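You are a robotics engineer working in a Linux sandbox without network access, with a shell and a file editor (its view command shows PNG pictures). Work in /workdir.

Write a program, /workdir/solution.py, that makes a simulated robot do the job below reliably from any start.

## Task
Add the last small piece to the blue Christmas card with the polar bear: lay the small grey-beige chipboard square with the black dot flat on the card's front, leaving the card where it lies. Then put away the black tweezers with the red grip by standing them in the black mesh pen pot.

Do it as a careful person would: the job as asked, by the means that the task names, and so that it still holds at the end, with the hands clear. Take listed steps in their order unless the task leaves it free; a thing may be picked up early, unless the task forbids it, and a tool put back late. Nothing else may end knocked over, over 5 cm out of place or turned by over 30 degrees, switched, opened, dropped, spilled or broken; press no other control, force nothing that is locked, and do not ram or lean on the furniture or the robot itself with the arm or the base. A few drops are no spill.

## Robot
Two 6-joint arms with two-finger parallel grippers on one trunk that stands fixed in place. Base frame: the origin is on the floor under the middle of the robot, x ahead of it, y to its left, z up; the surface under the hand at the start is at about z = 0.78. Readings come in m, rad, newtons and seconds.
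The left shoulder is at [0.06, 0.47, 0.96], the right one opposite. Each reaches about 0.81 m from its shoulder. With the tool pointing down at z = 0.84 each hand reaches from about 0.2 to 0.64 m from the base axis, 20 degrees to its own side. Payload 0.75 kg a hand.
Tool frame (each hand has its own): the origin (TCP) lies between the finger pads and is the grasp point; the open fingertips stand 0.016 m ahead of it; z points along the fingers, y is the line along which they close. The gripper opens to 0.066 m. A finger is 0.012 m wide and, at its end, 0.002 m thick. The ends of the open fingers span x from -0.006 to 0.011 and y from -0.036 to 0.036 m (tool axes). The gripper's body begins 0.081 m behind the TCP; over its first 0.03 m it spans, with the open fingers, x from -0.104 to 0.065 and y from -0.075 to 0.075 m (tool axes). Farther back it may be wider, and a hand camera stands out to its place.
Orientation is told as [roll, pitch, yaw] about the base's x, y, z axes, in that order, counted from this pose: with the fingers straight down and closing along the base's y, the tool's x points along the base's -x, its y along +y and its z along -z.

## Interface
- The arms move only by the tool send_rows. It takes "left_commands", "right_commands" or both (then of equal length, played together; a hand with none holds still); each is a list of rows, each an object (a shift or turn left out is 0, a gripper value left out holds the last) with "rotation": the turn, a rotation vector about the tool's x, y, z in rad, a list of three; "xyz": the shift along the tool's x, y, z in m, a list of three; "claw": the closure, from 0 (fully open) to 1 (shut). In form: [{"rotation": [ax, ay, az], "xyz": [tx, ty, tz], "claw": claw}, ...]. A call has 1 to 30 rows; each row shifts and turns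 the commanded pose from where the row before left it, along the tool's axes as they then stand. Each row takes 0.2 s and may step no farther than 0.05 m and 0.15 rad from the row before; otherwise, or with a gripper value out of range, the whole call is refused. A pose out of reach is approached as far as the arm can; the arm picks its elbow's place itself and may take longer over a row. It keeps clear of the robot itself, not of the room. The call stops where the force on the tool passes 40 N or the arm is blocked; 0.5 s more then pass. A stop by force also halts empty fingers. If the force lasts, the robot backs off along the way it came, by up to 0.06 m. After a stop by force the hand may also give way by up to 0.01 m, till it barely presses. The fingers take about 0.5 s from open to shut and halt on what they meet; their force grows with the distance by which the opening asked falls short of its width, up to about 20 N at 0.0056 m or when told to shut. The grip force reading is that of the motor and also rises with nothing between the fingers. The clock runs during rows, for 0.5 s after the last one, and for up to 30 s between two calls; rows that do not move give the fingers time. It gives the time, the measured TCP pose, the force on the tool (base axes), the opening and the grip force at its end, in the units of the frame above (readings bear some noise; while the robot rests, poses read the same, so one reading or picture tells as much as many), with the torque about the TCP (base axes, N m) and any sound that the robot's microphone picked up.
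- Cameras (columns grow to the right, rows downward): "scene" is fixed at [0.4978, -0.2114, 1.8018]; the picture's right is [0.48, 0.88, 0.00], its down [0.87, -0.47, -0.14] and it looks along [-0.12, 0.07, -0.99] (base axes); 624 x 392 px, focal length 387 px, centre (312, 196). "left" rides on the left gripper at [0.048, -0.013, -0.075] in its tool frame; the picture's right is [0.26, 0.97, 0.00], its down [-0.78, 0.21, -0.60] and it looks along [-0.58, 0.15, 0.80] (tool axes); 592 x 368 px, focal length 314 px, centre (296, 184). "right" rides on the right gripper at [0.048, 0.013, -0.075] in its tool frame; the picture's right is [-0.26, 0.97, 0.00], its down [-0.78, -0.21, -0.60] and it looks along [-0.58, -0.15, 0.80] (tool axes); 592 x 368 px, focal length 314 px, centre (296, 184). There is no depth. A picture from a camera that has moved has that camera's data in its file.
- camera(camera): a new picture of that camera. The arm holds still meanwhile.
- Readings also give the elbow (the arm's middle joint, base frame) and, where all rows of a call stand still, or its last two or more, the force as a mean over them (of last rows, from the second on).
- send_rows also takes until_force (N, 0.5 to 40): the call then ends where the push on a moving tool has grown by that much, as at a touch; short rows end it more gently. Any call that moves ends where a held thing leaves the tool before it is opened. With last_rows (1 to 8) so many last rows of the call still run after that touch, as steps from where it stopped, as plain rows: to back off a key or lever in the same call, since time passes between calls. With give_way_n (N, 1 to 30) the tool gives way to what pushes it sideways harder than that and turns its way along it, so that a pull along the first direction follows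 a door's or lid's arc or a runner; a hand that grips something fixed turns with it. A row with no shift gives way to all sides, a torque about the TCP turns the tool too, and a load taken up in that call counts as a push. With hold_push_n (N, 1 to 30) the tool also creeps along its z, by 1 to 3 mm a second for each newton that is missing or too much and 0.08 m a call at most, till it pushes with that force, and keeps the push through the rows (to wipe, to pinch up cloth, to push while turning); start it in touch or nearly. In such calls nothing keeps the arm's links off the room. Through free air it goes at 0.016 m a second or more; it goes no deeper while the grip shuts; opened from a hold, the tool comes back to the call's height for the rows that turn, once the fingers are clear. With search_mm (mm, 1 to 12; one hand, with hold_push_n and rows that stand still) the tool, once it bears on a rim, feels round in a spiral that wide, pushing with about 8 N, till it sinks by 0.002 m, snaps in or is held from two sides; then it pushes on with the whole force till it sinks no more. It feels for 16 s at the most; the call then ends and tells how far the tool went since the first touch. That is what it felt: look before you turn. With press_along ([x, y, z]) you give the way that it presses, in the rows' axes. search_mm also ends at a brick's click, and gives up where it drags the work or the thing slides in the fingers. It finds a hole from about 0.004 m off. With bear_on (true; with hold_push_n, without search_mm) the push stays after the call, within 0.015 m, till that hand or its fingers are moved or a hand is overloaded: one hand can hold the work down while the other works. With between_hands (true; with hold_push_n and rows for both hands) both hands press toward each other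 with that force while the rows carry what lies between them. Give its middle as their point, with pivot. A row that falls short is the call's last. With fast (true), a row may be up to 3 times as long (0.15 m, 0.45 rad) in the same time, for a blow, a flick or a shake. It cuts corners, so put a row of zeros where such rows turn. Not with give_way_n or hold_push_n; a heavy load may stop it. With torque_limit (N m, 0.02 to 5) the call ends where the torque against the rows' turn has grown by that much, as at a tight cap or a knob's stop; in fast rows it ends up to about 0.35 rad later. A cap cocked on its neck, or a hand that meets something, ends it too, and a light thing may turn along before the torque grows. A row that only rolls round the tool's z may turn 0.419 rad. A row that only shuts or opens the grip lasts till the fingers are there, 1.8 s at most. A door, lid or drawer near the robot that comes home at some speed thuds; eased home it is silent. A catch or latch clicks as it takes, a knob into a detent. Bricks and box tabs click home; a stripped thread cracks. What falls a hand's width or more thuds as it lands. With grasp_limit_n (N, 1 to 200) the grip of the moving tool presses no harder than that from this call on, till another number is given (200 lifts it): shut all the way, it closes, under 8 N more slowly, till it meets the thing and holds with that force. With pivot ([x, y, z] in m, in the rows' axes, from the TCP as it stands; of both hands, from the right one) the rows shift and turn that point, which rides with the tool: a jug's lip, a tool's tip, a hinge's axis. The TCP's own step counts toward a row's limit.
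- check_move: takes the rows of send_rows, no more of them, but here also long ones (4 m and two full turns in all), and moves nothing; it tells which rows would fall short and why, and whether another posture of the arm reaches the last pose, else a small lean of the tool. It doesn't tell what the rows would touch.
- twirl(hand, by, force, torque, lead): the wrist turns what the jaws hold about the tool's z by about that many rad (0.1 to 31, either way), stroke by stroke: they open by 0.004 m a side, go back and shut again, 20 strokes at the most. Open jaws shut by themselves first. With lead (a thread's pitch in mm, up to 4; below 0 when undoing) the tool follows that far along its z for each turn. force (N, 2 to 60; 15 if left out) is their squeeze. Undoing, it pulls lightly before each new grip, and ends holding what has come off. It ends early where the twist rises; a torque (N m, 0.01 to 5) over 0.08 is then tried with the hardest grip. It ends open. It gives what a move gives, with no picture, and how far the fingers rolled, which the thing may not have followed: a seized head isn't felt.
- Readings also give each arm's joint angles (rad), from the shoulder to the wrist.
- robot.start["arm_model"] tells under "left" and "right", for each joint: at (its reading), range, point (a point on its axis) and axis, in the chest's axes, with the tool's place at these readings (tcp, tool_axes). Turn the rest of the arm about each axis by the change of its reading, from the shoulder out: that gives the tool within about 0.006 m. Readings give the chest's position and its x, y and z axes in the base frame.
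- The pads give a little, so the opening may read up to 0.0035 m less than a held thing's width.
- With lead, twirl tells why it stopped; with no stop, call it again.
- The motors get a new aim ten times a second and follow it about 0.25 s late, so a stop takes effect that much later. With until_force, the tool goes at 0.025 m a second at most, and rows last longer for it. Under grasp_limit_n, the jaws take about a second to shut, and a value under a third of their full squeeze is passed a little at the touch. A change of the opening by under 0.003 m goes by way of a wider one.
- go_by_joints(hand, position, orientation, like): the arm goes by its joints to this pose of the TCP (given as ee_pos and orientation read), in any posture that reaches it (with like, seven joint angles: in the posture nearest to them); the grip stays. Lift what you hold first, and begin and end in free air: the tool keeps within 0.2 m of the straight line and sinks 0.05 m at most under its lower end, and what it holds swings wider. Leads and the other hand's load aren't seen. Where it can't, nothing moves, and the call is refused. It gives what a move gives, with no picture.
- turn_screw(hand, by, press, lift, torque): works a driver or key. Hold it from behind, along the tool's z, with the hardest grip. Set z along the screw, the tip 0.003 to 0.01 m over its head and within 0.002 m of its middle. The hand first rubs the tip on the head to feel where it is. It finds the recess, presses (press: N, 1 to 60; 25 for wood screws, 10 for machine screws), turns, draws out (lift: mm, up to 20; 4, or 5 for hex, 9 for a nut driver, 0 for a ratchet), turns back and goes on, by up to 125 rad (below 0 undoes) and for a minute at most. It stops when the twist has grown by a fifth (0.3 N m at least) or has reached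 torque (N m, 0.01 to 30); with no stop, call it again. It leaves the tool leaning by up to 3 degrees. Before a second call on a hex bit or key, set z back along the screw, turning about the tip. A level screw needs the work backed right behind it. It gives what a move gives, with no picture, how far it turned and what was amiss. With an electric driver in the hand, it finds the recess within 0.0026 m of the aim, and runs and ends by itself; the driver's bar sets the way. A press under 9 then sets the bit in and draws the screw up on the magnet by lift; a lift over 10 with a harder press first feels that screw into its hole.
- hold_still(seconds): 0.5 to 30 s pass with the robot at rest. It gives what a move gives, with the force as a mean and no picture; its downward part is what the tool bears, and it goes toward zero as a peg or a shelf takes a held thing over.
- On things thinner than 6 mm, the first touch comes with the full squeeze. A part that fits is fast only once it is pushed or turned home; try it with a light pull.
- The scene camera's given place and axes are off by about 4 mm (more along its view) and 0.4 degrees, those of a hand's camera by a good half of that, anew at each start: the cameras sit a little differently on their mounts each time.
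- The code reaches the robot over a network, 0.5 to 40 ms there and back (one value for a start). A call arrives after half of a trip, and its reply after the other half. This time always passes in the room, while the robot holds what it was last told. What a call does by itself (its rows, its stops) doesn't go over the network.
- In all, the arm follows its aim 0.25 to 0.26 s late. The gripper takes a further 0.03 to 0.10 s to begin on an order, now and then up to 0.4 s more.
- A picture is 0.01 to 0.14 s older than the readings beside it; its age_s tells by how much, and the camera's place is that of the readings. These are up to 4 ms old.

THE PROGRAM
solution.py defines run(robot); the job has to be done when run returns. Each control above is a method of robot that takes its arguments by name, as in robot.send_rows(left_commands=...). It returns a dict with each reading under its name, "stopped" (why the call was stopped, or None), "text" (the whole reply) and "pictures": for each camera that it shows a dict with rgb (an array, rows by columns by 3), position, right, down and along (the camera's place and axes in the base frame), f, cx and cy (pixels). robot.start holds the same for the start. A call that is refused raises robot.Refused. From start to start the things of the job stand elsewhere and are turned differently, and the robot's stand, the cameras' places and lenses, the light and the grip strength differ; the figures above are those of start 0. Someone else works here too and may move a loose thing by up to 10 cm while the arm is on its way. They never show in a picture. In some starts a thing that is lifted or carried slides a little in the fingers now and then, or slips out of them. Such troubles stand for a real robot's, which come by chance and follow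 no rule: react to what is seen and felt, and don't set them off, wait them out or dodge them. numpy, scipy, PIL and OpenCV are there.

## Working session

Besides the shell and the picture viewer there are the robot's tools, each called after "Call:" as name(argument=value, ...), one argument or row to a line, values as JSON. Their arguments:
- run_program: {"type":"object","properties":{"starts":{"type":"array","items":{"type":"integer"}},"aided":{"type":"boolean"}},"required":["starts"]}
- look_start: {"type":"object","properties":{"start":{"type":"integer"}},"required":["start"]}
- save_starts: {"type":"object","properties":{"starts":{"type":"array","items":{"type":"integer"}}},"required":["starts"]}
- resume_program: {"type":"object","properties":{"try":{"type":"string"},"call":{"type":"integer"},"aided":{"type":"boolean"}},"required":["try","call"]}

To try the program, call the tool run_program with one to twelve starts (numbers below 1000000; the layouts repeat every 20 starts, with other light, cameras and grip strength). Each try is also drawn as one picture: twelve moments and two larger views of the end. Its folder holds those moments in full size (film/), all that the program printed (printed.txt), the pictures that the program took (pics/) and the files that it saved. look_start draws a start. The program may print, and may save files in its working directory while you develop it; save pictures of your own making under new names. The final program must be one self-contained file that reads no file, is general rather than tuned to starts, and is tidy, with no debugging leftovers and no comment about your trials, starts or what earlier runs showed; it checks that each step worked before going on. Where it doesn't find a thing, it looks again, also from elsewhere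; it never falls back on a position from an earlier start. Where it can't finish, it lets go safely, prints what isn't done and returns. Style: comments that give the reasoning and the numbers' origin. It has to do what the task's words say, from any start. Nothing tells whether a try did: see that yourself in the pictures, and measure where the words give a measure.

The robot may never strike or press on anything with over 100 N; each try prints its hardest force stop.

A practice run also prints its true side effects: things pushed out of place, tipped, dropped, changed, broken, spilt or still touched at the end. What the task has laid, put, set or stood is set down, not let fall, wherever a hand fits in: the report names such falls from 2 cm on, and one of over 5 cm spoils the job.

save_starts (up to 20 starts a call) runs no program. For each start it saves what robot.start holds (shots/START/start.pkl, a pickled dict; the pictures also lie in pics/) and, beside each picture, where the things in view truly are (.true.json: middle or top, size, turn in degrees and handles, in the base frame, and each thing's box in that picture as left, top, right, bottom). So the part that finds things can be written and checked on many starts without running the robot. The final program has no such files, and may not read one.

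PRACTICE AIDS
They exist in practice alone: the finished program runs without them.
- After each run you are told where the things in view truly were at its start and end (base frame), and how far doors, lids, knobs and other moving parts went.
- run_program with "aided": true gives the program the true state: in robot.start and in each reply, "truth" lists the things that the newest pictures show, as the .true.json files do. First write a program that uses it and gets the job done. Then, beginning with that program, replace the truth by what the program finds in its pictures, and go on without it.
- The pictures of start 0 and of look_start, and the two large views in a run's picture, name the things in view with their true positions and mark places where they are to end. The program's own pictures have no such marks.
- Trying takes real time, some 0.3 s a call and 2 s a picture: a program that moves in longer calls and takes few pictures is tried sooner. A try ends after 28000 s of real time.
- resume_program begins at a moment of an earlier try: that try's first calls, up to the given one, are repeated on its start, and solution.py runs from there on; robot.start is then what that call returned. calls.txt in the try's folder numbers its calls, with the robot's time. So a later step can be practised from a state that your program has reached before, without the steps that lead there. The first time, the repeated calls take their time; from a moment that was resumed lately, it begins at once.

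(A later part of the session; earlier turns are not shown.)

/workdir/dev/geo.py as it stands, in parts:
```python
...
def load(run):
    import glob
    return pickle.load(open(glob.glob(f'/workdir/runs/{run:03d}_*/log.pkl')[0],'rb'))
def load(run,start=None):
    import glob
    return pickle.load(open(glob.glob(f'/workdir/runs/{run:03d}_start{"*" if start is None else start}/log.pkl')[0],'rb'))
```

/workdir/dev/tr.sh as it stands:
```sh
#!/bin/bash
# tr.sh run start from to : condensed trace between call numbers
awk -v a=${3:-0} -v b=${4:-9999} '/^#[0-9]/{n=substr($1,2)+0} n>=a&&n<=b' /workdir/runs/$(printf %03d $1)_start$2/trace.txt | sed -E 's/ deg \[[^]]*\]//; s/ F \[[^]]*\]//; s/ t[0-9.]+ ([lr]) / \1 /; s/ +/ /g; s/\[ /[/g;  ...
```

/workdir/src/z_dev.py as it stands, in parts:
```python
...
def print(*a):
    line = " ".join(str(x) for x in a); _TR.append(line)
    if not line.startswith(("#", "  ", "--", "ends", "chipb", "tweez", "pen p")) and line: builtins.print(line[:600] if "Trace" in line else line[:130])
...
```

Call:
run_program(
  starts=[100,101,102,103,104,105,106,107,108,109,110,111],
  aided=false,
)

```text
start 100: the program ran to its end; ended at 245 s after 159 calls; force stops 0; side effects: star was pushed out of place; picture: runs/019_start100/film.png
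truly, at the start (base frame, m): chipboard square middle [0.379, -0.01, 0.781], turned 29.0 degrees; tweezers middle [0.688, -0.189, 0.791], turned -99.0 degrees; pen pot middle [0.4, -0.276, 0.829], turned -44.0 degrees; card front middle [0.374, -0.136, 0.782], turned to -0.0 degrees (shut 0.0, open 172.0); ribbon bow middle [0.371, -0.167, 0.786], turned to -0.0 degrees (shut -4.0, open 60.0); ribbon bow middle [0.379, -0.196, 0.783], turned to -4.5 degrees (shut -9.0, open 60.0); wax pick middle [0.587, 0.013, 0.79], turned 99.0 degrees
truly, at the end (base frame, m): chipboard square middle [0.361, -0.12, 0.785], turned 89.0 degrees; tweezers middle [0.382, -0.272, 0.839], turned -169.0 degrees; pen pot middle [0.402, -0.273, 0.829], turned -43.0 degrees; tweezer grip middle [0.384, -0.274, 0.847], turned to -0.0 degrees (shut 0.0, open 4.0); card offcut middle [0.525, 0.594, 0.784], turned -95.0 degrees; card offcut middle [0.525, 0.618, 0.784], turned -91.0 degrees; scrap tray middle [0.525, 0.63, 0.792], turned -90.0 degrees; card offcut middle [0.525, 0.642, 0.784], turned -87.0 degrees; card offcut middle [0.525, 0.666, 0.784], turned -83.0 degrees
truly, parts that move: card front turns from 0 (shut) to 172 (open) degrees: -0 at the start, -0 to -0 on the way, -0 at the end; ribbon bow turns from -4 (shut) to 60 (open) degrees: -0 at the start, -0 to 0.1 on the way, 0.1 at the end; ribbon bow turns from -9 (shut) to 60 (open) degrees: -4.5 at the start, -4.5 to -4.2 on the way, -4.5 at the end; tweezer grip turns from 0 (shut) to 4 (open) degrees: -0 at the start, -0 to 1.9 on the way, -0 at the end; sequin box lid turns from 0 (shut) to 150 (open) degrees: -0 at the start, -0 to -0 on the way, -0 at the end; ribbon bow turns from -9 (shut) to 60 (open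) degrees: -4.5 at the start, -4.5 to -4.5 on the way, -4.5 at the end
Setback: the fingers are 0 mm apart and do not hold the tweezers
Setback: stopped in row 8 (right hand): the held thing left the tool; the commanded pose is now the measured one

start 101: the program ran to its end; ended at 137 s after 81 calls; force stops 0; side effects: none; picture: runs/019_start101/film.png
truly, at the start (base frame, m): chipboard square middle [0.404, 0.144, 0.781], turned -39.0 degrees; tweezers middle [0.688, -0.189, 0.791], turned -99.0 degrees; pen pot middle [0.355, -0.306, 0.829], turned 70.0 degrees; card front middle [0.394, 0.001, 0.782], turned to -0.0 degrees (shut 0.0, open 172.0); ribbon bow middle [0.41, -0.025, 0.786], turned to -0.0 degrees (shut -4.0, open 60.0); ribbon bow middle [0.436, -0.042, 0.783], turned to -4.5 degrees (shut -9.0, open 60.0); wax pick middle [0.587, 0.013, 0.79], turned 99.0 degrees
truly, at the end (base frame, m): chipboard square middle [0.374, 0.002, 0.785], turned -53.0 degrees; christmas card middle [0.395, 0.002, 0.78], turned 125.0 degrees; tweezers middle [0.349, -0.3, 0.831], turned -155.0 degrees; pen pot middle [0.356, -0.307, 0.829], turned 70.0 degrees; tweezer grip middle [0.349, -0.304, 0.838], turned to -0.0 degrees (shut 0.0, open 4.0); card offcut middle [0.525, 0.594, 0.784], turned -95.0 degrees; card offcut middle [0.525, 0.618, 0.784], turned -91.0 degrees; scrap tray middle [0.525, 0.63, 0.792], turned -90.0 degrees; card offcut middle [0.525, 0.642, 0.784], turned -87.0 degrees; card offcut middle [0.525, 0.666, 0.784], turned -83.0 degrees
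truly, parts that move: card front turns from 0 (shut) to 172 (open) degrees: -0 at the start, -0 to -0 on the way, -0 at the end; ribbon bow turns from -4 (shut) to 60 (open) degrees: -0 at the start, -0 to -0 on the way, 0 at the end; ribbon bow turns from -9 (shut) to 60 (open) degrees: -4.5 at the start, -4.5 to -4.3 on the way, -4.3 at the end; tweezer grip turns from 0 (shut) to 4 (open) degrees: -0 at the start, -0 to 0.2 on the way, -0 at the end; sequin box lid turns from 0 (shut) to 150 (open) degrees: -0 at the start, -0 to -0 on the way, -0 at the end; ribbon bow turns from -4 (shut) to 60 (open) degrees: 0.1 at the start, 0.1 to 0.2 on the way, 0.2 at the end; ribbon bow turns from -9 (shut) to 60 (open) degrees: -4.3 at the start, -4.5 to -4.3 on the way, -4.5 at the end; ribbon bow turns from -9 (shut) to 60 (open) degrees: -4.5 at the start, -4.5 to -4.5 on the way, -4.5 at the end

start 102: the program ran to its end; ended at 113 s after 61 calls; force stops 0; side effects: none; picture: runs/019_start102/film.png
truly, at the start (base frame, m): chipboard square middle [0.391, 0.155, 0.781], turned 160.0 degrees; tweezers middle [0.688, -0.189, 0.791], turned -99.0 degrees; pen pot middle [0.365, -0.376, 0.829], turned -160.0 degrees; ribbon bow middle [0.366, -0.008, 0.786], turned to -0.0 degrees (shut -4.0, open 60.0); ribbon bow middle [0.341, -0.025, 0.783], turned to -4.5 degrees (shut -9.0, open 60.0); card front middle [0.396, -0.002, 0.782], turned to -0.0 degrees (shut 0.0, open 172.0); wax pick middle [0.587, 0.013, 0.79], turned 99.0 degrees
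truly, at the end (base frame, m): chipboard square middle [0.405, 0.01, 0.785], turned 103.0 degrees; tweezers middle [0.343, -0.382, 0.84], turned -147.0 degrees; pen pot middle [0.365, -0.376, 0.829], turned -160.0 degrees; tweezer grip middle [0.343, -0.388, 0.847], turned to -0.0 degrees (shut 0.0, open 4.0); card offcut middle [0.525, 0.594, 0.784], turned -95.0 degrees; scrap tray middle [0.525, 0.63, 0.792], turned -90.0 degrees
truly, parts that move: ribbon bow turns from -4 (shut) to 60 (open) degrees: -0 at the start, -3.9 to -0 on the way, -3.9 at the end; ribbon bow turns from -9 (shut) to 60 (open) degrees: -4.5 at the start, -4.5 to -3.7 on the way, -3.8 at the end; card front turns from 0 (shut) to 172 (open) degrees: -0 at the start, -0 to -0 on the way, -0 at the end; ribbon bow turns from -9 (shut) to 60 (open) degrees: -4.5 at the start, -4.5 to -4.5 on the way, -4.5 at the end; tweezer grip turns from 0 (shut) to 4 (open) degrees: -0 at the start, -0 to -0 on the way, -0 at the end; sequin box lid turns from 0 (shut) to 150 (open) degrees: -0 at the start, -0 to -0 on the way, -0 at the end; ribbon bow turns from -4 (shut) to 60 (open) degrees: -3.8 at the start, -3.9 to -1.8 on the way, -3.9 at the end; ribbon bow turns from -9 (shut) to 60 (open) degrees: -4.5 at the start, -4.5 to -4.5 on the way, -4.5 at the end

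start 103: the program ran to its end; ended at 121 s after 67 calls; force stops 0; side effects: none; picture: runs/019_start103/film.png
truly, at the start (base frame, m): chipboard square middle [0.383, 0.049, 0.781], turned -1.0 degrees; tweezers middle [0.688, -0.189, 0.791], turned -99.0 degrees; pen pot middle [0.321, -0.287, 0.829], turned -111.0 degrees; card front middle [0.388, -0.069, 0.782], turned to -0.0 degrees (shut 0.0, open 172.0); ribbon bow middle [0.419, -0.066, 0.786], turned to -0.0 degrees (shut -4.0, open 60.0); ribbon bow middle [0.446, -0.051, 0.783], turned to -4.5 degrees (shut -9.0, open 60.0); pointed paper snowflake middle [0.608, -0.33, 0.786], turned -82.0 degrees; pick cap middle [0.641, -0.23, 0.791], turned 69.0 degrees; feathery paper snowflake middle [0.637, -0.182, 0.786], turned -72.0 degrees; wax pick middle [0.587, 0.013, 0.79], turned 99.0 degrees; pointed paper snowflake middle [0.661, -0.228, 0.786], turned -70.0 degrees; tweezer grip middle [0.686, -0.196, 0.796], turned to -0.0 degrees (shut 0.0, open 4.0); glue bottle middle [0.73, -0.219, 0.811], turned 0.0 degrees; gift tag middle [0.639, -0.505, 0.78], turned -94.0 degrees
truly, at the end (base frame, m): chipboard square middle [0.377, -0.078, 0.785], turned 6.0 degrees; tweezers middle [0.317, -0.285, 0.831], turned -164.0 degrees; pen pot middle [0.322, -0.289, 0.829], turned -112.0 degrees; tweezer grip middle [0.317, -0.289, 0.839], turned to -0.0 degrees (shut 0.0, open 4.0)
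truly, parts that move: card front turns from 0 (shut) to 172 (open) degrees: -0 at the start, -0 to -0 on the way, -0 at the end; ribbon bow turns from -4 (shut) to 60 (open) degrees: -0 at the start, -0 to -0 on the way, 0 at the end; ribbon bow turns from -9 (shut) to 60 (open) degrees: -4.5 at the start, -4.5 to -4.1 on the way, -4.1 at the end; tweezer grip turns from 0 (shut) to 4 (open) degrees: -0 at the start, -0 to -0 on the way, -0 at the end; sequin box lid turns from 0 (shut) to 150 (open) degrees: -0 at the start, -0 to -0 on the way, -0 at the end; ribbon bow turns from -4 (shut) to 60 (open) degrees: 0.1 at the start, 0.1 to 0.1 on the way, 0.1 at the end; ribbon bow turns from -9 (shut) to 60 (open) degrees: -3.7 at the start, -4.5 to -3.7 on the way, -4.5 at the end

start 104: the program ran to its end; ended at 208 s after 123 calls; force stops 0; side effects: snowflake tipped; snowflake was pushed out of place; picture: runs/019_start104/film.png
truly, at the start (base frame, m): chipboard square middle [0.397, 0.176, 0.781], turned -56.0 degrees; tweezers middle [0.688, -0.189, 0.791], turned -99.0 degrees; pen pot middle [0.422, -0.325, 0.829], turned -126.0 degrees; card front middle [0.393, 0.021, 0.782], turned to -0.0 degrees (shut 0.0, open 172.0); ribbon bow middle [0.406, -0.007, 0.786], turned to -0.0 degrees (shut -4.0, open 60.0); ribbon bow middle [0.428, -0.028, 0.783], turned to -4.5 degrees (shut -9.0, open 60.0); wax pick middle [0.587, 0.013, 0.79], turned 99.0 degrees; feathery paper snowflake middle [0.637, -0.182, 0.786], turned -72.0 degrees; pick cap middle [0.641, -0.23, 0.791], turned 69.0 degrees; pointed paper snowflake middle [0.608, -0.33, 0.786], turned -82.0 degrees
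truly, at the end (base frame, m): chipboard square middle [0.377, 0.025, 0.785], turned -62.0 degrees; christmas card middle [0.395, 0.021, 0.78], turned 117.0 degrees; tweezers middle [0.401, -0.323, 0.839], turned -172.0 degrees; pen pot middle [0.422, -0.328, 0.829], turned -127.0 degrees; tweezer grip middle [0.402, -0.326, 0.847], turned to -0.0 degrees (shut 0.0, open 4.0)
truly, parts that move: card front turns from 0 (shut) to 172 (open) degrees: -0 at the start, -0 to -0 on the way, -0 at the end; ribbon bow turns from -4 (shut) to 60 (open) degrees: -0 at the start, -0 to -0 on the way, -0 at the end; ribbon bow turns from -9 (shut) to 60 (open) degrees: -4.5 at the start, -4.5 to -4.5 on the way, -4.5 at the end; tweezer grip turns from 0 (shut) to 4 (open) degrees: -0 at the start, -0 to 0.7 on the way, -0 at the end; sequin box lid turns from 0 (shut) to 150 (open) degrees: -0 at the start, -0 to -0 on the way, -0 at the end; ribbon bow turns from -4 (shut) to 60 (open) degrees: 0 at the start, 0 to 0 on the way, 0 at the end; ribbon bow turns from -9 (shut) to 60 (open) degrees: -4.2 at the start, -4.5 to -4.2 on the way, -4.5 at the end; ribbon bow turns from -4 (shut) to 60 (open) degrees: 0.1 at the start, 0.1 to 0.1 on the way, 0.1 at the end
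Setback: stopped in row 13 (right hand): the held thing left the tool; the commanded pose is now the measured one

start 105: the program ran to its end; ended at 265 s after 151 calls; force stops 0; side effects: none; picture: runs/019_start105/film.png
truly, at the start (base frame, m): chipboard square middle [0.388, 0.221, 0.781], turned 165.0 degrees; tweezers middle [0.688, -0.189, 0.791], turned -99.0 degrees; pen pot middle [0.441, -0.239, 0.829], turned -70.0 degrees; ribbon bow middle [0.372, -0.069, 0.786], turned to -0.0 degrees (shut -4.0, open 60.0); ribbon bow middle [0.347, -0.086, 0.783], turned to -4.5 degrees (shut -9.0, open 60.0); card front middle [0.402, -0.063, 0.782], turned to -0.0 degrees (shut 0.0, open 172.0); wax pick middle [0.587, 0.013, 0.79], turned 99.0 degrees
truly, at the end (base frame, m): chipboard square middle [0.411, -0.054, 0.785], turned 104.0 degrees; tweezers middle [0.424, -0.218, 0.842], turned 117.0 degrees; pen pot middle [0.44, -0.238, 0.829], turned -70.0 degrees; filming light switch middle [0.45, 0.531, 1.257], slid to -0.0 (shut 0.0, open 0.01); tweezer grip middle [0.42, -0.22, 0.849], turned to -0.0 degrees (shut 0.0, open 4.0)
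truly, parts that move: ribbon bow turns from -4 (shut) to 60 (open) degrees: -0 at the start, -4 to -0 on the way, -4 at the end; ribbon bow turns from -9 (shut) to 60 (open) degrees: -4.5 at the start, -4.5 to -3.9 on the way, -4.5 at the end; card front turns from 0 (shut) to 172 (open) degrees: -0 at the start, -0 to -0 on the way, -0 at the end; filming light switch slides from 0 (shut) to 10 (open) mm: -0 at the start, -0 to -0 on the way, -0 at the end; tweezer grip turns from 0 (shut) to 4 (open) degrees: -0 at the start, -0 to -0 on the way, -0 at the end; sequin box lid turns from 0 (shut) to 150 (open) degrees: -0 at the start, -0 to -0 on the way, -0 at the end; ribbon bow turns from -4 (shut) to 60 (open) degrees: -3.8 at the start, -3.8 to -3.8 on the way, -3.8 at the end; ribbon bow turns from -4 (shut) to 60 (open) degrees: -4 at the start, -4 to -4 on the way, -4 at the end
Setback: stopped in row 12 (right hand): the held thing left the tool; the commanded pose is now the measured one
Setback: the fingers are 0 mm apart and do not hold the tweezers
Setback: the hand does not see the tweezers in the pot

start 106: the program ran to its end; ended at 224 s after 125 calls; force stops 0; side effects: none; picture: runs/019_start106/film.png
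truly, at the start (base frame, m): chipboard square middle [0.379, 0.224, 0.781], turned -124.0 degrees; tweezers middle [0.688, -0.189, 0.791], turned -99.0 degrees; pen pot middle [0.442, -0.39, 0.829], turned -121.0 degrees; card front middle [0.384, 0.001, 0.782], turned to -0.0 degrees (shut 0.0, open 172.0); ribbon bow middle [0.412, 0.015, 0.786], turned to -0.0 degrees (shut -4.0, open 60.0); ribbon bow middle [0.431, 0.039, 0.783], turned to -4.5 degrees (shut -9.0, open 60.0); pointed paper snowflake middle [0.608, -0.33, 0.786], turned -82.0 degrees; wax pick middle [0.587, 0.013, 0.79], turned 99.0 degrees; pick cap middle [0.641, -0.229, 0.791], turned 69.0 degrees; feathery paper snowflake middle [0.637, -0.182, 0.786], turned -72.0 degrees; pointed paper snowflake middle [0.661, -0.228, 0.786], turned -70.0 degrees; tweezer grip middle [0.686, -0.196, 0.796], turned to -0.0 degrees (shut 0.0, open 4.0)
truly, at the end (base frame, m): chipboard square middle [0.381, -0.014, 0.785], turned -149.0 degrees; tweezers middle [0.437, -0.387, 0.83], turned -114.0 degrees; pen pot middle [0.441, -0.386, 0.829], turned -118.0 degrees; tweezer grip middle [0.44, -0.392, 0.837], turned to -0.0 degrees (shut 0.0, open 4.0); card offcut middle [0.525, 0.594, 0.784], turned -95.0 degrees; card offcut middle [0.525, 0.618, 0.784], turned -91.0 degrees; scrap tray middle [0.525, 0.63, 0.792], turned -90.0 degrees; card offcut middle [0.525, 0.642, 0.784], turned -87.0 degrees; card offcut middle [0.525, 0.666, 0.784], turned -83.0 degrees
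truly, parts that move: card front turns from 0 (shut) to 172 (open) degrees: -0 at the start, -0 to -0 on the way, -0 at the end; ribbon bow turns from -4 (shut) to 60 (open) degrees: -0 at the start, -3.7 to -0 on the way, -3.7 at the end; ribbon bow turns from -9 (shut) to 60 (open) degrees: -4.5 at the start, -4.5 to -4.2 on the way, -4.5 at the end; tweezer grip turns from 0 (shut) to 4 (open) degrees: -0 at the start, -0 to 0.1 on the way, -0 at the end; sequin box lid turns from 0 (shut) to 150 (open) degrees: -0 at the start, -0 to -0 on the way, -0 at the end; ribbon bow turns from -4 (shut) to 60 (open) degrees: -3.7 at the start, -3.7 to -3.7 on the way, -3.7 at the end
Setback: the left hand cannot reach [0.377 0.218 0.795]
Setback: the left hand cannot reach [0.376 0.217 0.795]
Setback: the left hand cannot reach [0.376 0.217 0.795]
Setback: the left hand cannot reach [0.376 0.217 0.795]
Setback: the left hand cannot reach [0.377 0.217 0.795]

start 107: the program ran to its end; ended at 117 s after 63 calls; force stops 0; side effects: none; picture: runs/019_start107/film.png
truly, at the start (base frame, m): chipboard square middle [0.41, 0.149, 0.781], turned -99.0 degrees; tweezers middle [0.688, -0.139, 0.791], turned -99.0 degrees; pen pot middle [0.324, -0.271, 0.829], turned -122.0 degrees; ribbon bow middle [0.355, -0.04, 0.783], turned to -4.5 degrees (shut -9.0, open 60.0); ribbon bow middle [0.385, -0.04, 0.786], turned to -0.0 degrees (shut -4.0, open 60.0); card front middle [0.413, -0.053, 0.782], turned to -0.0 degrees (shut 0.0, open 172.0); wax pick middle [0.587, 0.063, 0.79], turned 99.0 degrees; pointed paper snowflake middle [0.608, -0.28, 0.786], turned -82.0 degrees; pick cap middle [0.641, -0.18, 0.791], turned 69.0 degrees;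 feathery paper snowflake middle [0.637, -0.132, 0.786], turned -72.0 degrees; pointed paper snowflake middle [0.661, -0.178, 0.786], turned -70.0 degrees
truly, at the end (base frame, m): chipboard square middle [0.431, -0.044, 0.785], turned -127.0 degrees; tweezers middle [0.315, -0.266, 0.831], turned -138.0 degrees; pen pot middle [0.324, -0.271, 0.829], turned -122.0 degrees; tweezer grip middle [0.317, -0.27, 0.838], turned to -0.0 degrees (shut 0.0, open 4.0); card offcut middle [0.525, 0.644, 0.784], turned -95.0 degrees; card offcut middle [0.525, 0.668, 0.784], turned -91.0 degrees; scrap tray middle [0.525, 0.68, 0.792], turned -90.0 degrees
truly, parts that move: ribbon bow turns from -9 (shut) to 60 (open) degrees: -4.5 at the start, -4.5 to -4.5 on the way, -4.5 at the end; ribbon bow turns from -4 (shut) to 60 (open) degrees: -0 at the start, -0 to 0.1 on the way, 0.1 at the end; card front turns from 0 (shut) to 172 (open) degrees: -0 at the start, -0 to -0 on the way, -0 at the end; tweezer grip turns from 0 (shut) to 4 (open) degrees: -0 at the start, -0 to -0 on the way, -0 at the end; sequin box lid turns from 0 (shut) to 150 (open) degrees: -0 at the start, -0 to -0 on the way, -0 at the end; ribbon bow turns from -4 (shut) to 60 (open) degrees: 0.1 at the start, 0.1 to 0.1 on the way, 0.1 at the end

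start 108: the program ran to its end; ended at 299 s after 159 calls; force stops 0; side effects: none; picture: runs/019_start108/film.png
truly, at the start (base frame, m): chipboard square middle [0.402, 0.107, 0.781], turned 41.0 degrees; tweezers middle [0.688, -0.189, 0.791], turned -99.0 degrees; pen pot middle [0.449, -0.304, 0.829], turned -33.0 degrees; ribbon bow middle [0.432, -0.081, 0.783], turned to -4.5 degrees (shut -9.0, open 60.0); ribbon bow middle [0.422, -0.11, 0.786], turned to -0.0 degrees (shut -4.0, open 60.0); card front middle [0.401, -0.133, 0.782], turned to -0.0 degrees (shut 0.0, open 172.0); wax pick middle [0.587, 0.013, 0.79], turned 99.0 degrees
truly, at the end (base frame, m): chipboard square middle [0.409, -0.149, 0.785], turned -40.0 degrees; pen pot middle [0.449, -0.304, 0.829], turned -33.0 degrees; tweezer grip middle [0.452, -0.303, 0.84], turned to -0.0 degrees (shut 0.0, open 4.0); card offcut middle [0.525, 0.594, 0.784], turned -95.0 degrees; card offcut middle [0.525, 0.618, 0.784], turned -91.0 degrees; scrap tray middle [0.525, 0.63, 0.792], turned -90.0 degrees; card offcut middle [0.525, 0.642, 0.784], turned -87.0 degrees; card offcut middle [0.525, 0.666, 0.784], turned -83.0 degrees
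truly, parts that move: ribbon bow turns from -9 (shut) to 60 (open) degrees: -4.5 at the start, -4.5 to -4.5 on the way, -4.5 at the end; ribbon bow turns from -4 (shut) to 60 (open) degrees: -0 at the start, -1.3 to -0 on the way, -1.3 at the end; card front turns from 0 (shut) to 172 (open) degrees: -0 at the start, -0 to -0 on the way, -0 at the end; tweezer grip turns from 0 (shut) to 4 (open) degrees: -0 at the start, -0 to -0 on the way, -0 at the end; sequin box lid turns from 0 (shut) to 150 (open) degrees: -0 at the start, -0 to -0 on the way, -0 at the end; ribbon bow turns from -4 (shut) to 60 (open) degrees: -4 at the start, -4 to -3.1 on the way, -4 at the end; ribbon bow turns from -9 (shut) to 60 (open) degrees: -3.7 at the start, -3.7 to -3.7 on the way, -3.7 at the end; ribbon bow turns from -9 (shut) to 60 (open) degrees: -3.9 at the start, -4.4 to -3.9 on the way, -4.4 at the end
Setback: the fingers are 0 mm apart and do not hold the square
Setback: stopped in row 6 (right hand): the held thing left the tool; the commanded pose is now the measured one
Setback: stopped in row 7 (right hand): the held thing left the tool; the commanded pose is now the measured one
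Setback: stopped in row 5 (right hand): the held thing left the tool; the commanded pose is now the measured one

start 109: the program ran to its end; ended at 198 s after 121 calls; force stops 0; side effects: none; picture: runs/019_start109/film.png
truly, at the start (base frame, m): chipboard square middle [0.369, 0.217, 0.781], turned 180.0 degrees; tweezers middle [0.688, -0.189, 0.791], turned -99.0 degrees; pen pot middle [0.339, -0.24, 0.829], turned 168.0 degrees; card front middle [0.385, -0.002, 0.782], turned to -0.0 degrees (shut 0.0, open 172.0); ribbon bow middle [0.376, -0.032, 0.786], turned to -0.0 degrees (shut -4.0, open 60.0); ribbon bow middle [0.38, -0.062, 0.783], turned to -4.5 degrees (shut -9.0, open 60.0); pointed paper snowflake middle [0.608, -0.33, 0.786], turned -82.0 degrees; pick cap middle [0.641, -0.229, 0.791], turned 69.0 degrees; feathery paper snowflake middle [0.637, -0.182, 0.786], turned -72.0 degrees; wax pick middle [0.587, 0.013, 0.79], turned 99.0 degrees; pointed paper snowflake middle [0.661, -0.228, 0.786], turned -70.0 degrees; tweezer grip middle [0.686, -0.196, 0.796], turned to -0.0 degrees (shut 0.0, open 4.0)
truly, at the end (base frame, m): chipboard square middle [0.376, 0.01, 0.785], turned 165.0 degrees; tweezers middle [0.331, -0.233, 0.83], turned 172.0 degrees; pen pot middle [0.334, -0.237, 0.829], turned 166.0 degrees; filming light switch middle [0.45, 0.531, 1.257], slid to -0.0 (shut 0.0, open 0.01); tweezer grip middle [0.328, -0.238, 0.837], turned to -0.0 degrees (shut 0.0, open 4.0); card offcut middle [0.525, 0.594, 0.784], turned -95.0 degrees; card offcut middle [0.525, 0.618, 0.784], turned -91.0 degrees; scrap tray middle [0.525, 0.63, 0.792], turned -90.0 degrees; card offcut middle [0.525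, 0.642, 0.784], turned -87.0 degrees; card offcut middle [0.525, 0.666, 0.784], turned -83.0 degrees
truly, parts that move: card front turns from 0 (shut) to 172 (open) degrees: -0 at the start, -0 to -0 on the way, -0 at the end; ribbon bow turns from -4 (shut) to 60 (open) degrees: -0 at the start, -0 to -0 on the way, -0 at the end; ribbon bow turns from -9 (shut) to 60 (open) degrees: -4.5 at the start, -4.5 to -4.5 on the way, -4.5 at the end; tweezer grip turns from 0 (shut) to 4 (open) degrees: -0 at the start, -0 to 0.6 on the way, -0 at the end; filming light switch slides from 0 (shut) to 10 (open) mm: -0 at the start, -0 to -0 on the way, -0 at the end; ribbon bow turns from -4 (shut) to 60 (open) degrees: 0 at the start, 0 to 0 on the way, 0 at the end; ribbon bow turns from -9 (shut) to 60 (open) degrees: -4.9 at the start, -4.9 to -4.9 on the way, -4.9 at the end; ribbon bow turns from -4 (shut) to 60 (open) degrees: 0.4 at the start, -0.1 to 0.4 on the way, -0.1 at the end
Setback: stopped in row 13 (left hand): the held thing left the tool; the commanded pose is now the measured one
Setback: stopped in row 2 (left hand): the held thing left the tool; the commanded pose is now the measured one

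start 110: the program ran to its end; ended at 303 s after 171 calls; force stops 0; side effects: none; picture: runs/019_start110/film.png
truly, at the start (base frame, m): chipboard square middle [0.378, 0.258, 0.781], turned 107.0 degrees; tweezers middle [0.688, -0.139, 0.791], turned -99.0 degrees; pen pot middle [0.428, -0.351, 0.829], turned -8.0 degrees; ribbon bow middle [0.331, 0.124, 0.783], turned to -4.5 degrees (shut -9.0, open 60.0); ribbon bow middle [0.357, 0.107, 0.786], turned to -0.0 degrees (shut -4.0, open 60.0); card front middle [0.373, 0.081, 0.782], turned to -0.0 degrees (shut 0.0, open 172.0); wax pick middle [0.587, 0.063, 0.79], turned 99.0 degrees; pointed paper snowflake middle [0.608, -0.28, 0.786], turned -82.0 degrees; feathery paper snowflake middle [0.637, -0.132, 0.786], turned -72.0 degrees; pick cap middle [0.641, -0.18, 0.791], turned 69.0 degrees; pointed paper snowflake middle [0.661, -0.178, 0.786], turned -70.0 degrees
truly, at the end (base frame, m): chipboard square middle [0.393, 0.076, 0.785], turned 128.0 degrees; tweezers middle [0.405, -0.349, 0.84], turned 175.0 degrees; pen pot middle [0.427, -0.356, 0.829], turned -10.0 degrees; tweezer grip middle [0.407, -0.352, 0.848], turned to -0.0 degrees (shut 0.0, open 4.0); card offcut middle [0.525, 0.644, 0.784], turned -95.0 degrees
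truly, parts that move: ribbon bow turns from -9 (shut) to 60 (open) degrees: -4.5 at the start, -4.5 to -4.4 on the way, -4.5 at the end; ribbon bow turns from -4 (shut) to 60 (open) degrees: -0 at the start, -0 to -0 on the way, -0 at the end; card front turns from 0 (shut) to 172 (open) degrees: -0 at the start, -0 to -0 on the way, -0 at the end; tweezer grip turns from 0 (shut) to 4 (open) degrees: -0 at the start, -0 to 3.3 on the way, -0 at the end; sequin box lid turns from 0 (shut) to 150 (open) degrees: -0 at the start, -0 to -0 on the way, -0 at the end; ribbon bow turns from -4 (shut) to 60 (open) degrees: 0 at the start, 0 to 0.1 on the way, 0.1 at the end
Setback: stopped in row 10 (right hand): the held thing left the tool; the commanded pose is now the measured one
Setback: the hand does not see the tweezers at the same place as before

start 111: the program ran to its end; ended at 122 s after 73 calls; force stops 0; side effects: none; picture: runs/019_start111/film.png
truly, at the start (base frame, m): chipboard square middle [0.371, 0.196, 0.781], turned 51.0 degrees; tweezers middle [0.688, -0.189, 0.791], turned -99.0 degrees; pen pot middle [0.385, -0.243, 0.829], turned -127.0 degrees; card front middle [0.377, 0.033, 0.782], turned to -0.0 degrees (shut 0.0, open 172.0); ribbon bow middle [0.382, 0.003, 0.786], turned to -0.0 degrees (shut -4.0, open 60.0); ribbon bow middle [0.399, -0.023, 0.783], turned to -4.5 degrees (shut -9.0, open 60.0); pointed paper snowflake middle [0.608, -0.33, 0.786], turned -82.0 degrees; pick cap middle [0.641, -0.23, 0.791], turned 69.0 degrees; feathery paper snowflake middle [0.637, -0.182, 0.786], turned -72.0 degrees; pointed paper snowflake middle [0.661, -0.228, 0.786], turned -70.0 degrees; tweezer grip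 middle [0.686, -0.196, 0.796], turned to -0.0 degrees (shut 0.0, open 4.0); wax pick middle [0.587, 0.013, 0.79], turned 99.0 degrees; glue bottle middle [0.73, -0.219, 0.811], turned 0.0 degrees; nozzle cap middle [0.728, -0.147, 0.811], turned -10.0 degrees; gift tag middle [0.639, -0.505, 0.78], turned -94.0 degrees
truly, at the end (base frame, m): chipboard square middle [0.364, 0.042, 0.785], turned 16.0 degrees; tweezers middle [0.404, -0.237, 0.83], turned -178.0 degrees; pen pot middle [0.408, -0.243, 0.829], turned -125.0 degrees; tweezer grip middle [0.401, -0.242, 0.837], turned to -0.0 degrees (shut 0.0, open 4.0)
truly, parts that move: card front turns from 0 (shut) to 172 (open) degrees: -0 at the start, -0 to -0 on the way, -0 at the end; ribbon bow turns from -4 (shut) to 60 (open) degrees: -0 at the start, -3.7 to -0 on the way, -3.6 at the end; ribbon bow turns from -9 (shut) to 60 (open) degrees: -4.5 at the start, -4.5 to -3.6 on the way, -4.5 at the end; tweezer grip turns from 0 (shut) to 4 (open) degrees: -0 at the start, -0 to 1.4 on the way, -0 at the end; ribbon bow turns from -4 (shut) to 60 (open) degrees: -3.9 at the start, -3.9 to -3.9 on the way, -3.9 at the end; sequin box lid turns from 0 (shut) to 150 (open) degrees: -0 at the start, -0 to -0 on the way, -0 at the end
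```

```bash
cd /workdir && grep -n "Setback" runs/019_start100/trace.txt; dev/tr.sh 19 100 36 135 | grep -v "look\|find_pot\|find_card\|shows_in\|find_square"
```

```text
79:Setback: the fingers are 0 mm apart and do not hold the tweezers
129:Setback: stopped in row 8 (right hand): the held thing left the tool; the commanded pose is now the measured one
#36(1) r mv [.673 -.249 .845] err [1. 0.4 0.2] w66.0/0.1 
 find_tweezers [701.2 -183.2 786. ] y72.0
#37(0) r level twist [-1. 1.1 3.1] rise -6.5 w66.0/0.1 
 find_tweezers [688.8 -199.1 786. ] y76.0
#38(1) r open w28.2/0.0 
#40(2) r mv [.684 -.202 .819] err [0.4 0.4 0.3] w28.2/0.1 
 find_tweezers [689.6 -201.6 786. ] y86.0
#42(1) r mv [.685 -.204 .819] err [-0.4 0.7 0.5] w28.2/0.2 
 find_tweezers [690.3 -200.4 786. ] y86.0
#46(3) r touch_down to [.686 -.203 .807] err [0.2 0.4 -1.9] w27.9/0.0 
 find_tweezers [694.3 -195.5 786. ] y74.0
#51(4) r mv [.690 -.198 .819] err [-1.1 -0.2 -1.6] w28.2/0.1 
 find_tweezers [692.7 -196.7 786. ] y74.0
#54(2) r touch_down to [.688 -0.2 .807] err [0.3 0.6 0.1] w28.2/0.0 
 find_tweezers [693.7 -196.4 786. ] y74.0
#56(1) r open w16.4/3.2 
#57(1) r open w16.4/2.4 
#57(2) r grip w16.4/2.4 
#58(1) r open w14.9/14.2 
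#59(1) r open w14.9/14.2 
#59(2) r grip w14.9/14.2 
#60(1) r mv [.689 -.199 .825 ] err [0.7 0. 2.7] w0.0/0.0 
Setback: the fingers are 0 mm apart and do not hold the tweezers
#61(1) r open w0.0/0.1 ! 
#61(1) r grip w0.0/0.1 ! 
#62(1) r open w0.0/0.1 
#62(1) r grip w0.0/0.1 
#63(1) r open w20.1/0.1 
#65(2) r mv [.689 -0.2 .832] err [0.5 0.6 0.1] w20.1/0.1 
#66(1) r open w31.9/0.0 
#67(1) r mv [.690 -.199 .856] err [0.2 -0.8 -2.9] w31.9/0.0 
#68(1) r mv [.652 -.261 0.93 ] err [0.6 0.3 1.8] w31.9/0.1 
#69(1) r mv [.249 -0.52 1.1002] err [-3.3 1.6 -0.1] w31.9/0.1 
#70(1) r open w66.0/0.0 
 find_tweezers [681.3 -195.1 786. ] y42.0
#72(1) r mv [.540 -.292 0.93 ] err [2. 1.6 0.5] w66.0/0.0 
#73(1) r mv [.582 -.265 .876] err [-0.4 0.3 -0.4] w66.0/0.1 
 find_tweezers [704.6 -196.7 786. ] y38.0
#75(1) r mv [.644 -.238 .845] err [0.6 0.7 0.8] w66.0/0.1 
 find_tweezers [701.2 -191.5 786. ] y40.0
#76(0) r level twist [-2.7 0.4 4.2] rise -2.0 w66.0/0.1 
 find_tweezers [688.7 -196.2 786. ] y44.0
#77(1) r open w26.0/0.1 
#78(1) r mv [.684 -.198 .818] err [0.2 0.5 0.5] w26.0/0.0 
 find_tweezers [690.8 -196.9 786. ] y44.0
#80(1) r mv [.686 -.198 .818] err [-0.4 1.3 -0. ] w26.0/0.1 
 find_tweezers [690.9 -196.8 786. ] y46.0
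#83(2) r touch_down to [.686 -.198 .806] err [2.4 -0.1 2. ] w26.0/0.1 
 find_tweezers [688.8 -198.1 786. ] y56.0
#87(3) r mv [.684 -.200 .818] err [-0.4 -0.2 -1.6] w26.0/0.0 
 find_tweezers [688.3 -199.6 786. ] y54.0
#90(2) r touch_down to [.684 -.201 .806] err [0.7 -0.3 0.1] w26.0/0.1 
 find_tweezers [690. -197.3 786. ] y56.0
#92(1) r open w15.2/4.1 
#93(1) r open w15.2/3.8 
#93(2) r grip w15.2/3.8 
#94(1) r open w14.6/13.8 
#95(1) r open w14.6/13.7 
#95(2) r grip w14.6/13.7 
#96(1) r mv [.685 -.202 .824] err [-2. 0.4 -4. ] w14.6/14.1 
#97(1) r mv [.583 -.291 .857] err [63.3 54.5 -16.1] w0.0/16.2 ! 
Setback: stopped in row 8 (right hand): the held thing left the tool; the commanded pose is now the measured one
#98(1) r open w0.0/15.5 
#98(1) r grip w0.0/15.5 
#99(1) r open w20.1/0.1 
#101(2) r mv [.647 -.236 .844] err [1.9 0. 2.2] w20.1/0.1 
#102(1) r open w31.9/0.1 
#103(1) r mv [.648 -.237 .870] err [-0.9 0.3 0. ] w31.9/0.0 
#104(1) r mv [.623 -.256 0.93 ] err [-0.4 0.3 -1. ] w31.9/0.1 
#105(1) r mv [.249 -0.52 1.1002] err [-5.7 2. -3.9] w31.9/0.0 
#106(1) r open w66.0/0.1 
 find_tweezers [668.6 -205.1 786. ] y44.0
#108(1) r mv [.538 -.316 0.93 ] err [-0.1 2.8 0.8] w66.0/0.0 
#109(1) r mv [.577 -.284 .876 ] err [1. 2.1 0.8] w66.0/0.0 
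 find_tweezers [691.4 -205.9 786. ] y40.0
#111(1) r mv [.635 -.254 .845] err [0.4 2.5 1.7] w66.0/0.2 
 find_tweezers [688. -200.7 786. ] y40.0
#112(0) r level twist [-2.6 0.6 4.2] rise -1.7 w66.0/0.2 
 find_tweezers [676.3 -206.2 786. ] y46.0
#113(1) r open w26.7/0.1 
#116(3) r mv [.672 -.208 .818] err [0. 0.6 1.2] w26.7/0.0 
 find_tweezers [680.2 -206.5 786. ] y48.0
#118(1) r mv [.676 -.208 .818] err [1. 0.7 1.3] w26.7/0.2 
 find_tweezers [677.5 -208.6 786. ] y46.0
#123(4) r mv [.673 -.210 .818] err [-1.2 0.4 -1.3] w26.7/0.0 
 find_tweezers [681.7 -205.4 786. ] y46.0
#126(2) r touch_down to [.677 -.207 .806] err [1.2 0.8 2.3] w26.7/0.0 
 find_tweezers [671.9 -212.8 786. ] y46.0
#128(1) r mv [.667 -.215 .818] err [0.3 0.3 -0.1] w26.7/0.0 
 find_tweezers [676.1 -208.3 786. ] y46.0
#130(1) r mv [.671 -.210 .818] err [-0.9 0.2 -0.5] w26.7/0.1 
 find_tweezers [675.5 -209. 786. ] y48.0
#133(2) r touch_down to [.671 -.211 .806] err [2.3 1.4 0.4] w26.7/0.1 
 find_tweezers [674.3 -211.7 786. ] y48.0
#135(1) r mv [.670 -.213 .818] err [-0.6 0.2 -0.6] w26.7/0.1 
```

View /workdir/runs/019_start100/film.png

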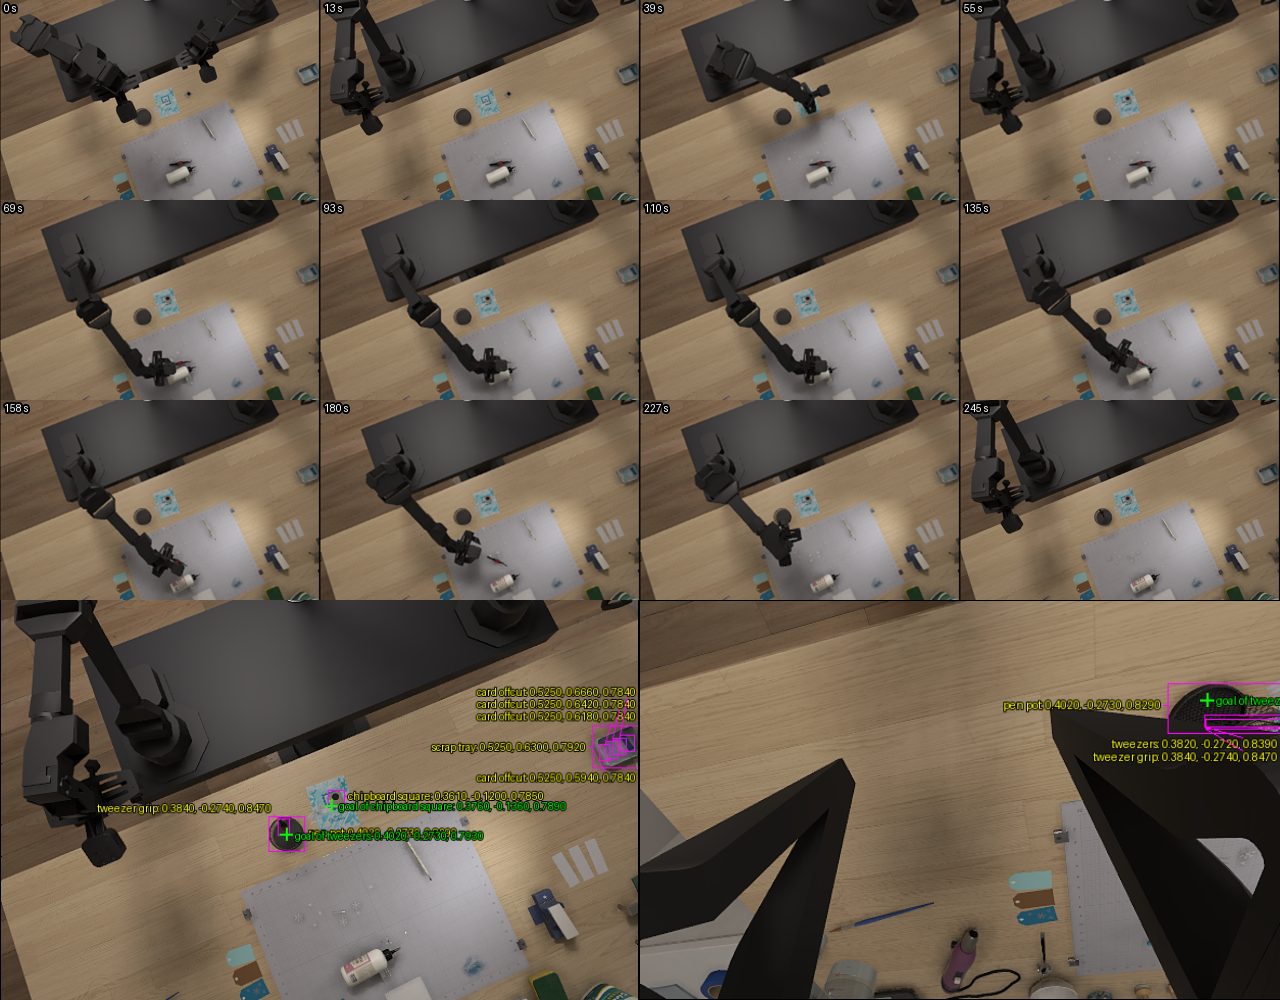

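```bash
cd /workdir && cat dev/pics.py; grep -n "look" runs/019_start100/trace.txt | awk '{print $1}' | tr '\n' ' '; python3 - <<'EOF'
import json,glob
for f in glob.glob('/workdir/shots/0/pics/*.true.json'):
    d=json.load(open(f)); d=d if isinstance(d,list) else d.get('things',d)
    print(f,[t['name'] for t in d])
EOF
```

```text
# pics.py cols scale crop(x0,y0,x1,y1 or -) run:start:n,n,n ...
import sys;sys.path.insert(0,'/workdir/dev')
from geo import *
cols,scale=int(sys.argv[1]),float(sys.argv[2]);crop=None if sys.argv[3]=='-' else [int(x) for x in sys.argv[3].split(',')]
ims=[];lab=[]
for a in sys.argv[4:]:
    run,start,ns=a.split(':');L=load(int(run),start)
    for n in ns.split(','):
        e=[e for e in L if e['tag']=='pic' and e['n']>=int(n)][0]
        im=np.ascontiguousarray(e['r']['pictures'][e['cam']]['rgb'][...,::-1])
        if crop: im=im[crop[1]:crop[3],crop[0]:crop[2]]
        im=(255*(im/255.)**0.7).astype('uint8')
        ims.append(im);lab.append(f"s{start} #{e['n']}")
mont(ims,cols,'/tmp/a.png',scale,lab)
9:#7(1) 12:#9(1) 18:#12(1) 21:#15(1) 28:#20(1) 37:#29(1) 49:#35(1) 52:#37(1) 58:#41(1) 61:#43(1) 64:#47(1) 67:#52(1) 70:#55(1) 98:#74(1) 101:#76(1) 107:#79(1) 110:#81(1) 113:#84(1) 116:#88(1) 119:#91(1) 146:#110(1) 149:#112(1) 155:#117(1) 158:#119(1) 161:#124(1) 164:#127(1) 167:#129(1) 170:#131(1) 173:#134(1) 176:#136(1) 179:#138(1) 182:#142(1) 192:#149(1) 195:#151(1) 202:#157(1) /workdir/shots/0/pics/000_scene.true.json ['chipboard square', 'tweezers', 'pen pot', 'card front', 'ribbon bow', 'ribbon bow', 'wax pick']
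/workdir/shots/0/pics/000_right.true.json ['chipboard square', 'tweezers', 'pen pot', 'card front', 'ribbon bow', 'ribbon bow', 'wax pick']
/workdir/shots/0/pics/000_left.true.json ['chipboard square', 'tweezers', 'pen pot', 'card front', 'ribbon bow', 'ribbon bow', 'wax pick']
```

```bash
cd /workdir && python3 - <<'EOF'
import pickle,glob
seen={}
for f in sorted(glob.glob('/workdir/runs/016_start*/log.pkl'))[:3]:
    for e in pickle.load(open(f,'rb')):
        for t in e['r'].get('truth',[]):
            c=t.get('centre')
            if c and .55<c[0]<.85 and -.4<c[1]<.05 and t['name'] not in('tweezers','tweezer grip'):
                seen.setdefault((f[-15:-8],t['name'],round(c[0],2),round(c[1],2)),(c,t.get('size'),t.get('yaw')))
for k,v in sorted(seen.items()):
    if k[0]=='start60': print(k[1],v)
EOF
```

```text
feathery paper snowflake ([0.637, -0.182, 0.786], [0.02, 0.018, 0.0], -72.0)
glue bottle ([0.73, -0.219, 0.811], [0.051, 0.051, 0.125], 0.0)
nozzle cap ([0.728, -0.146, 0.811], [0.026, 0.026, 0.046], -10.0)
nozzle cap ([0.736, -0.147, 0.812], [0.026, 0.026, 0.046], -3.0)
paper star ([0.59, -0.29, 0.786], [0.012, 0.011, 0.0], -73.0)
paper star ([0.608, -0.128, 0.786], [0.012, 0.011, 0.0], -75.0)
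paper star ([0.618, -0.275, 0.786], [0.012, 0.011, 0.0], -85.0)
paper star ([0.64, -0.298, 0.786], [0.012, 0.011, 0.0], -60.0)
paper star ([0.675, -0.195, 0.786], [0.012, 0.011, 0.0], -70.0)
paper star ([0.676, -0.194, 0.786], [0.012, 0.011, 0.0], -71.0)
pick cap ([0.641, -0.229, 0.791], [0.01, 0.01, 0.038], 69.0)
pointed paper snowflake ([0.608, -0.33, 0.786], [0.021, 0.018, 0.0], -82.0)
pointed paper snowflake ([0.661, -0.228, 0.786], [0.021, 0.018, 0.0], -70.0)
sequin box ([0.777, -0.183, 0.791], [0.028, 0.05, 0.01], -92.0)
sequin box lid ([0.777, -0.183, 0.796], None, None)
stopper pin ([0.837, -0.306, 0.79], [0.009, 0.009, 0.015], 47.0)
wax pick ([0.587, 0.013, 0.79], [0.008, 0.008, 0.133], 99.0)
```

```bash
cd /workdir && python3 dev/pics.py 3 1.1 100,30,500,330 19:100:37,47,55,76,81,91,112,124,142
```

```text
(no output)
```

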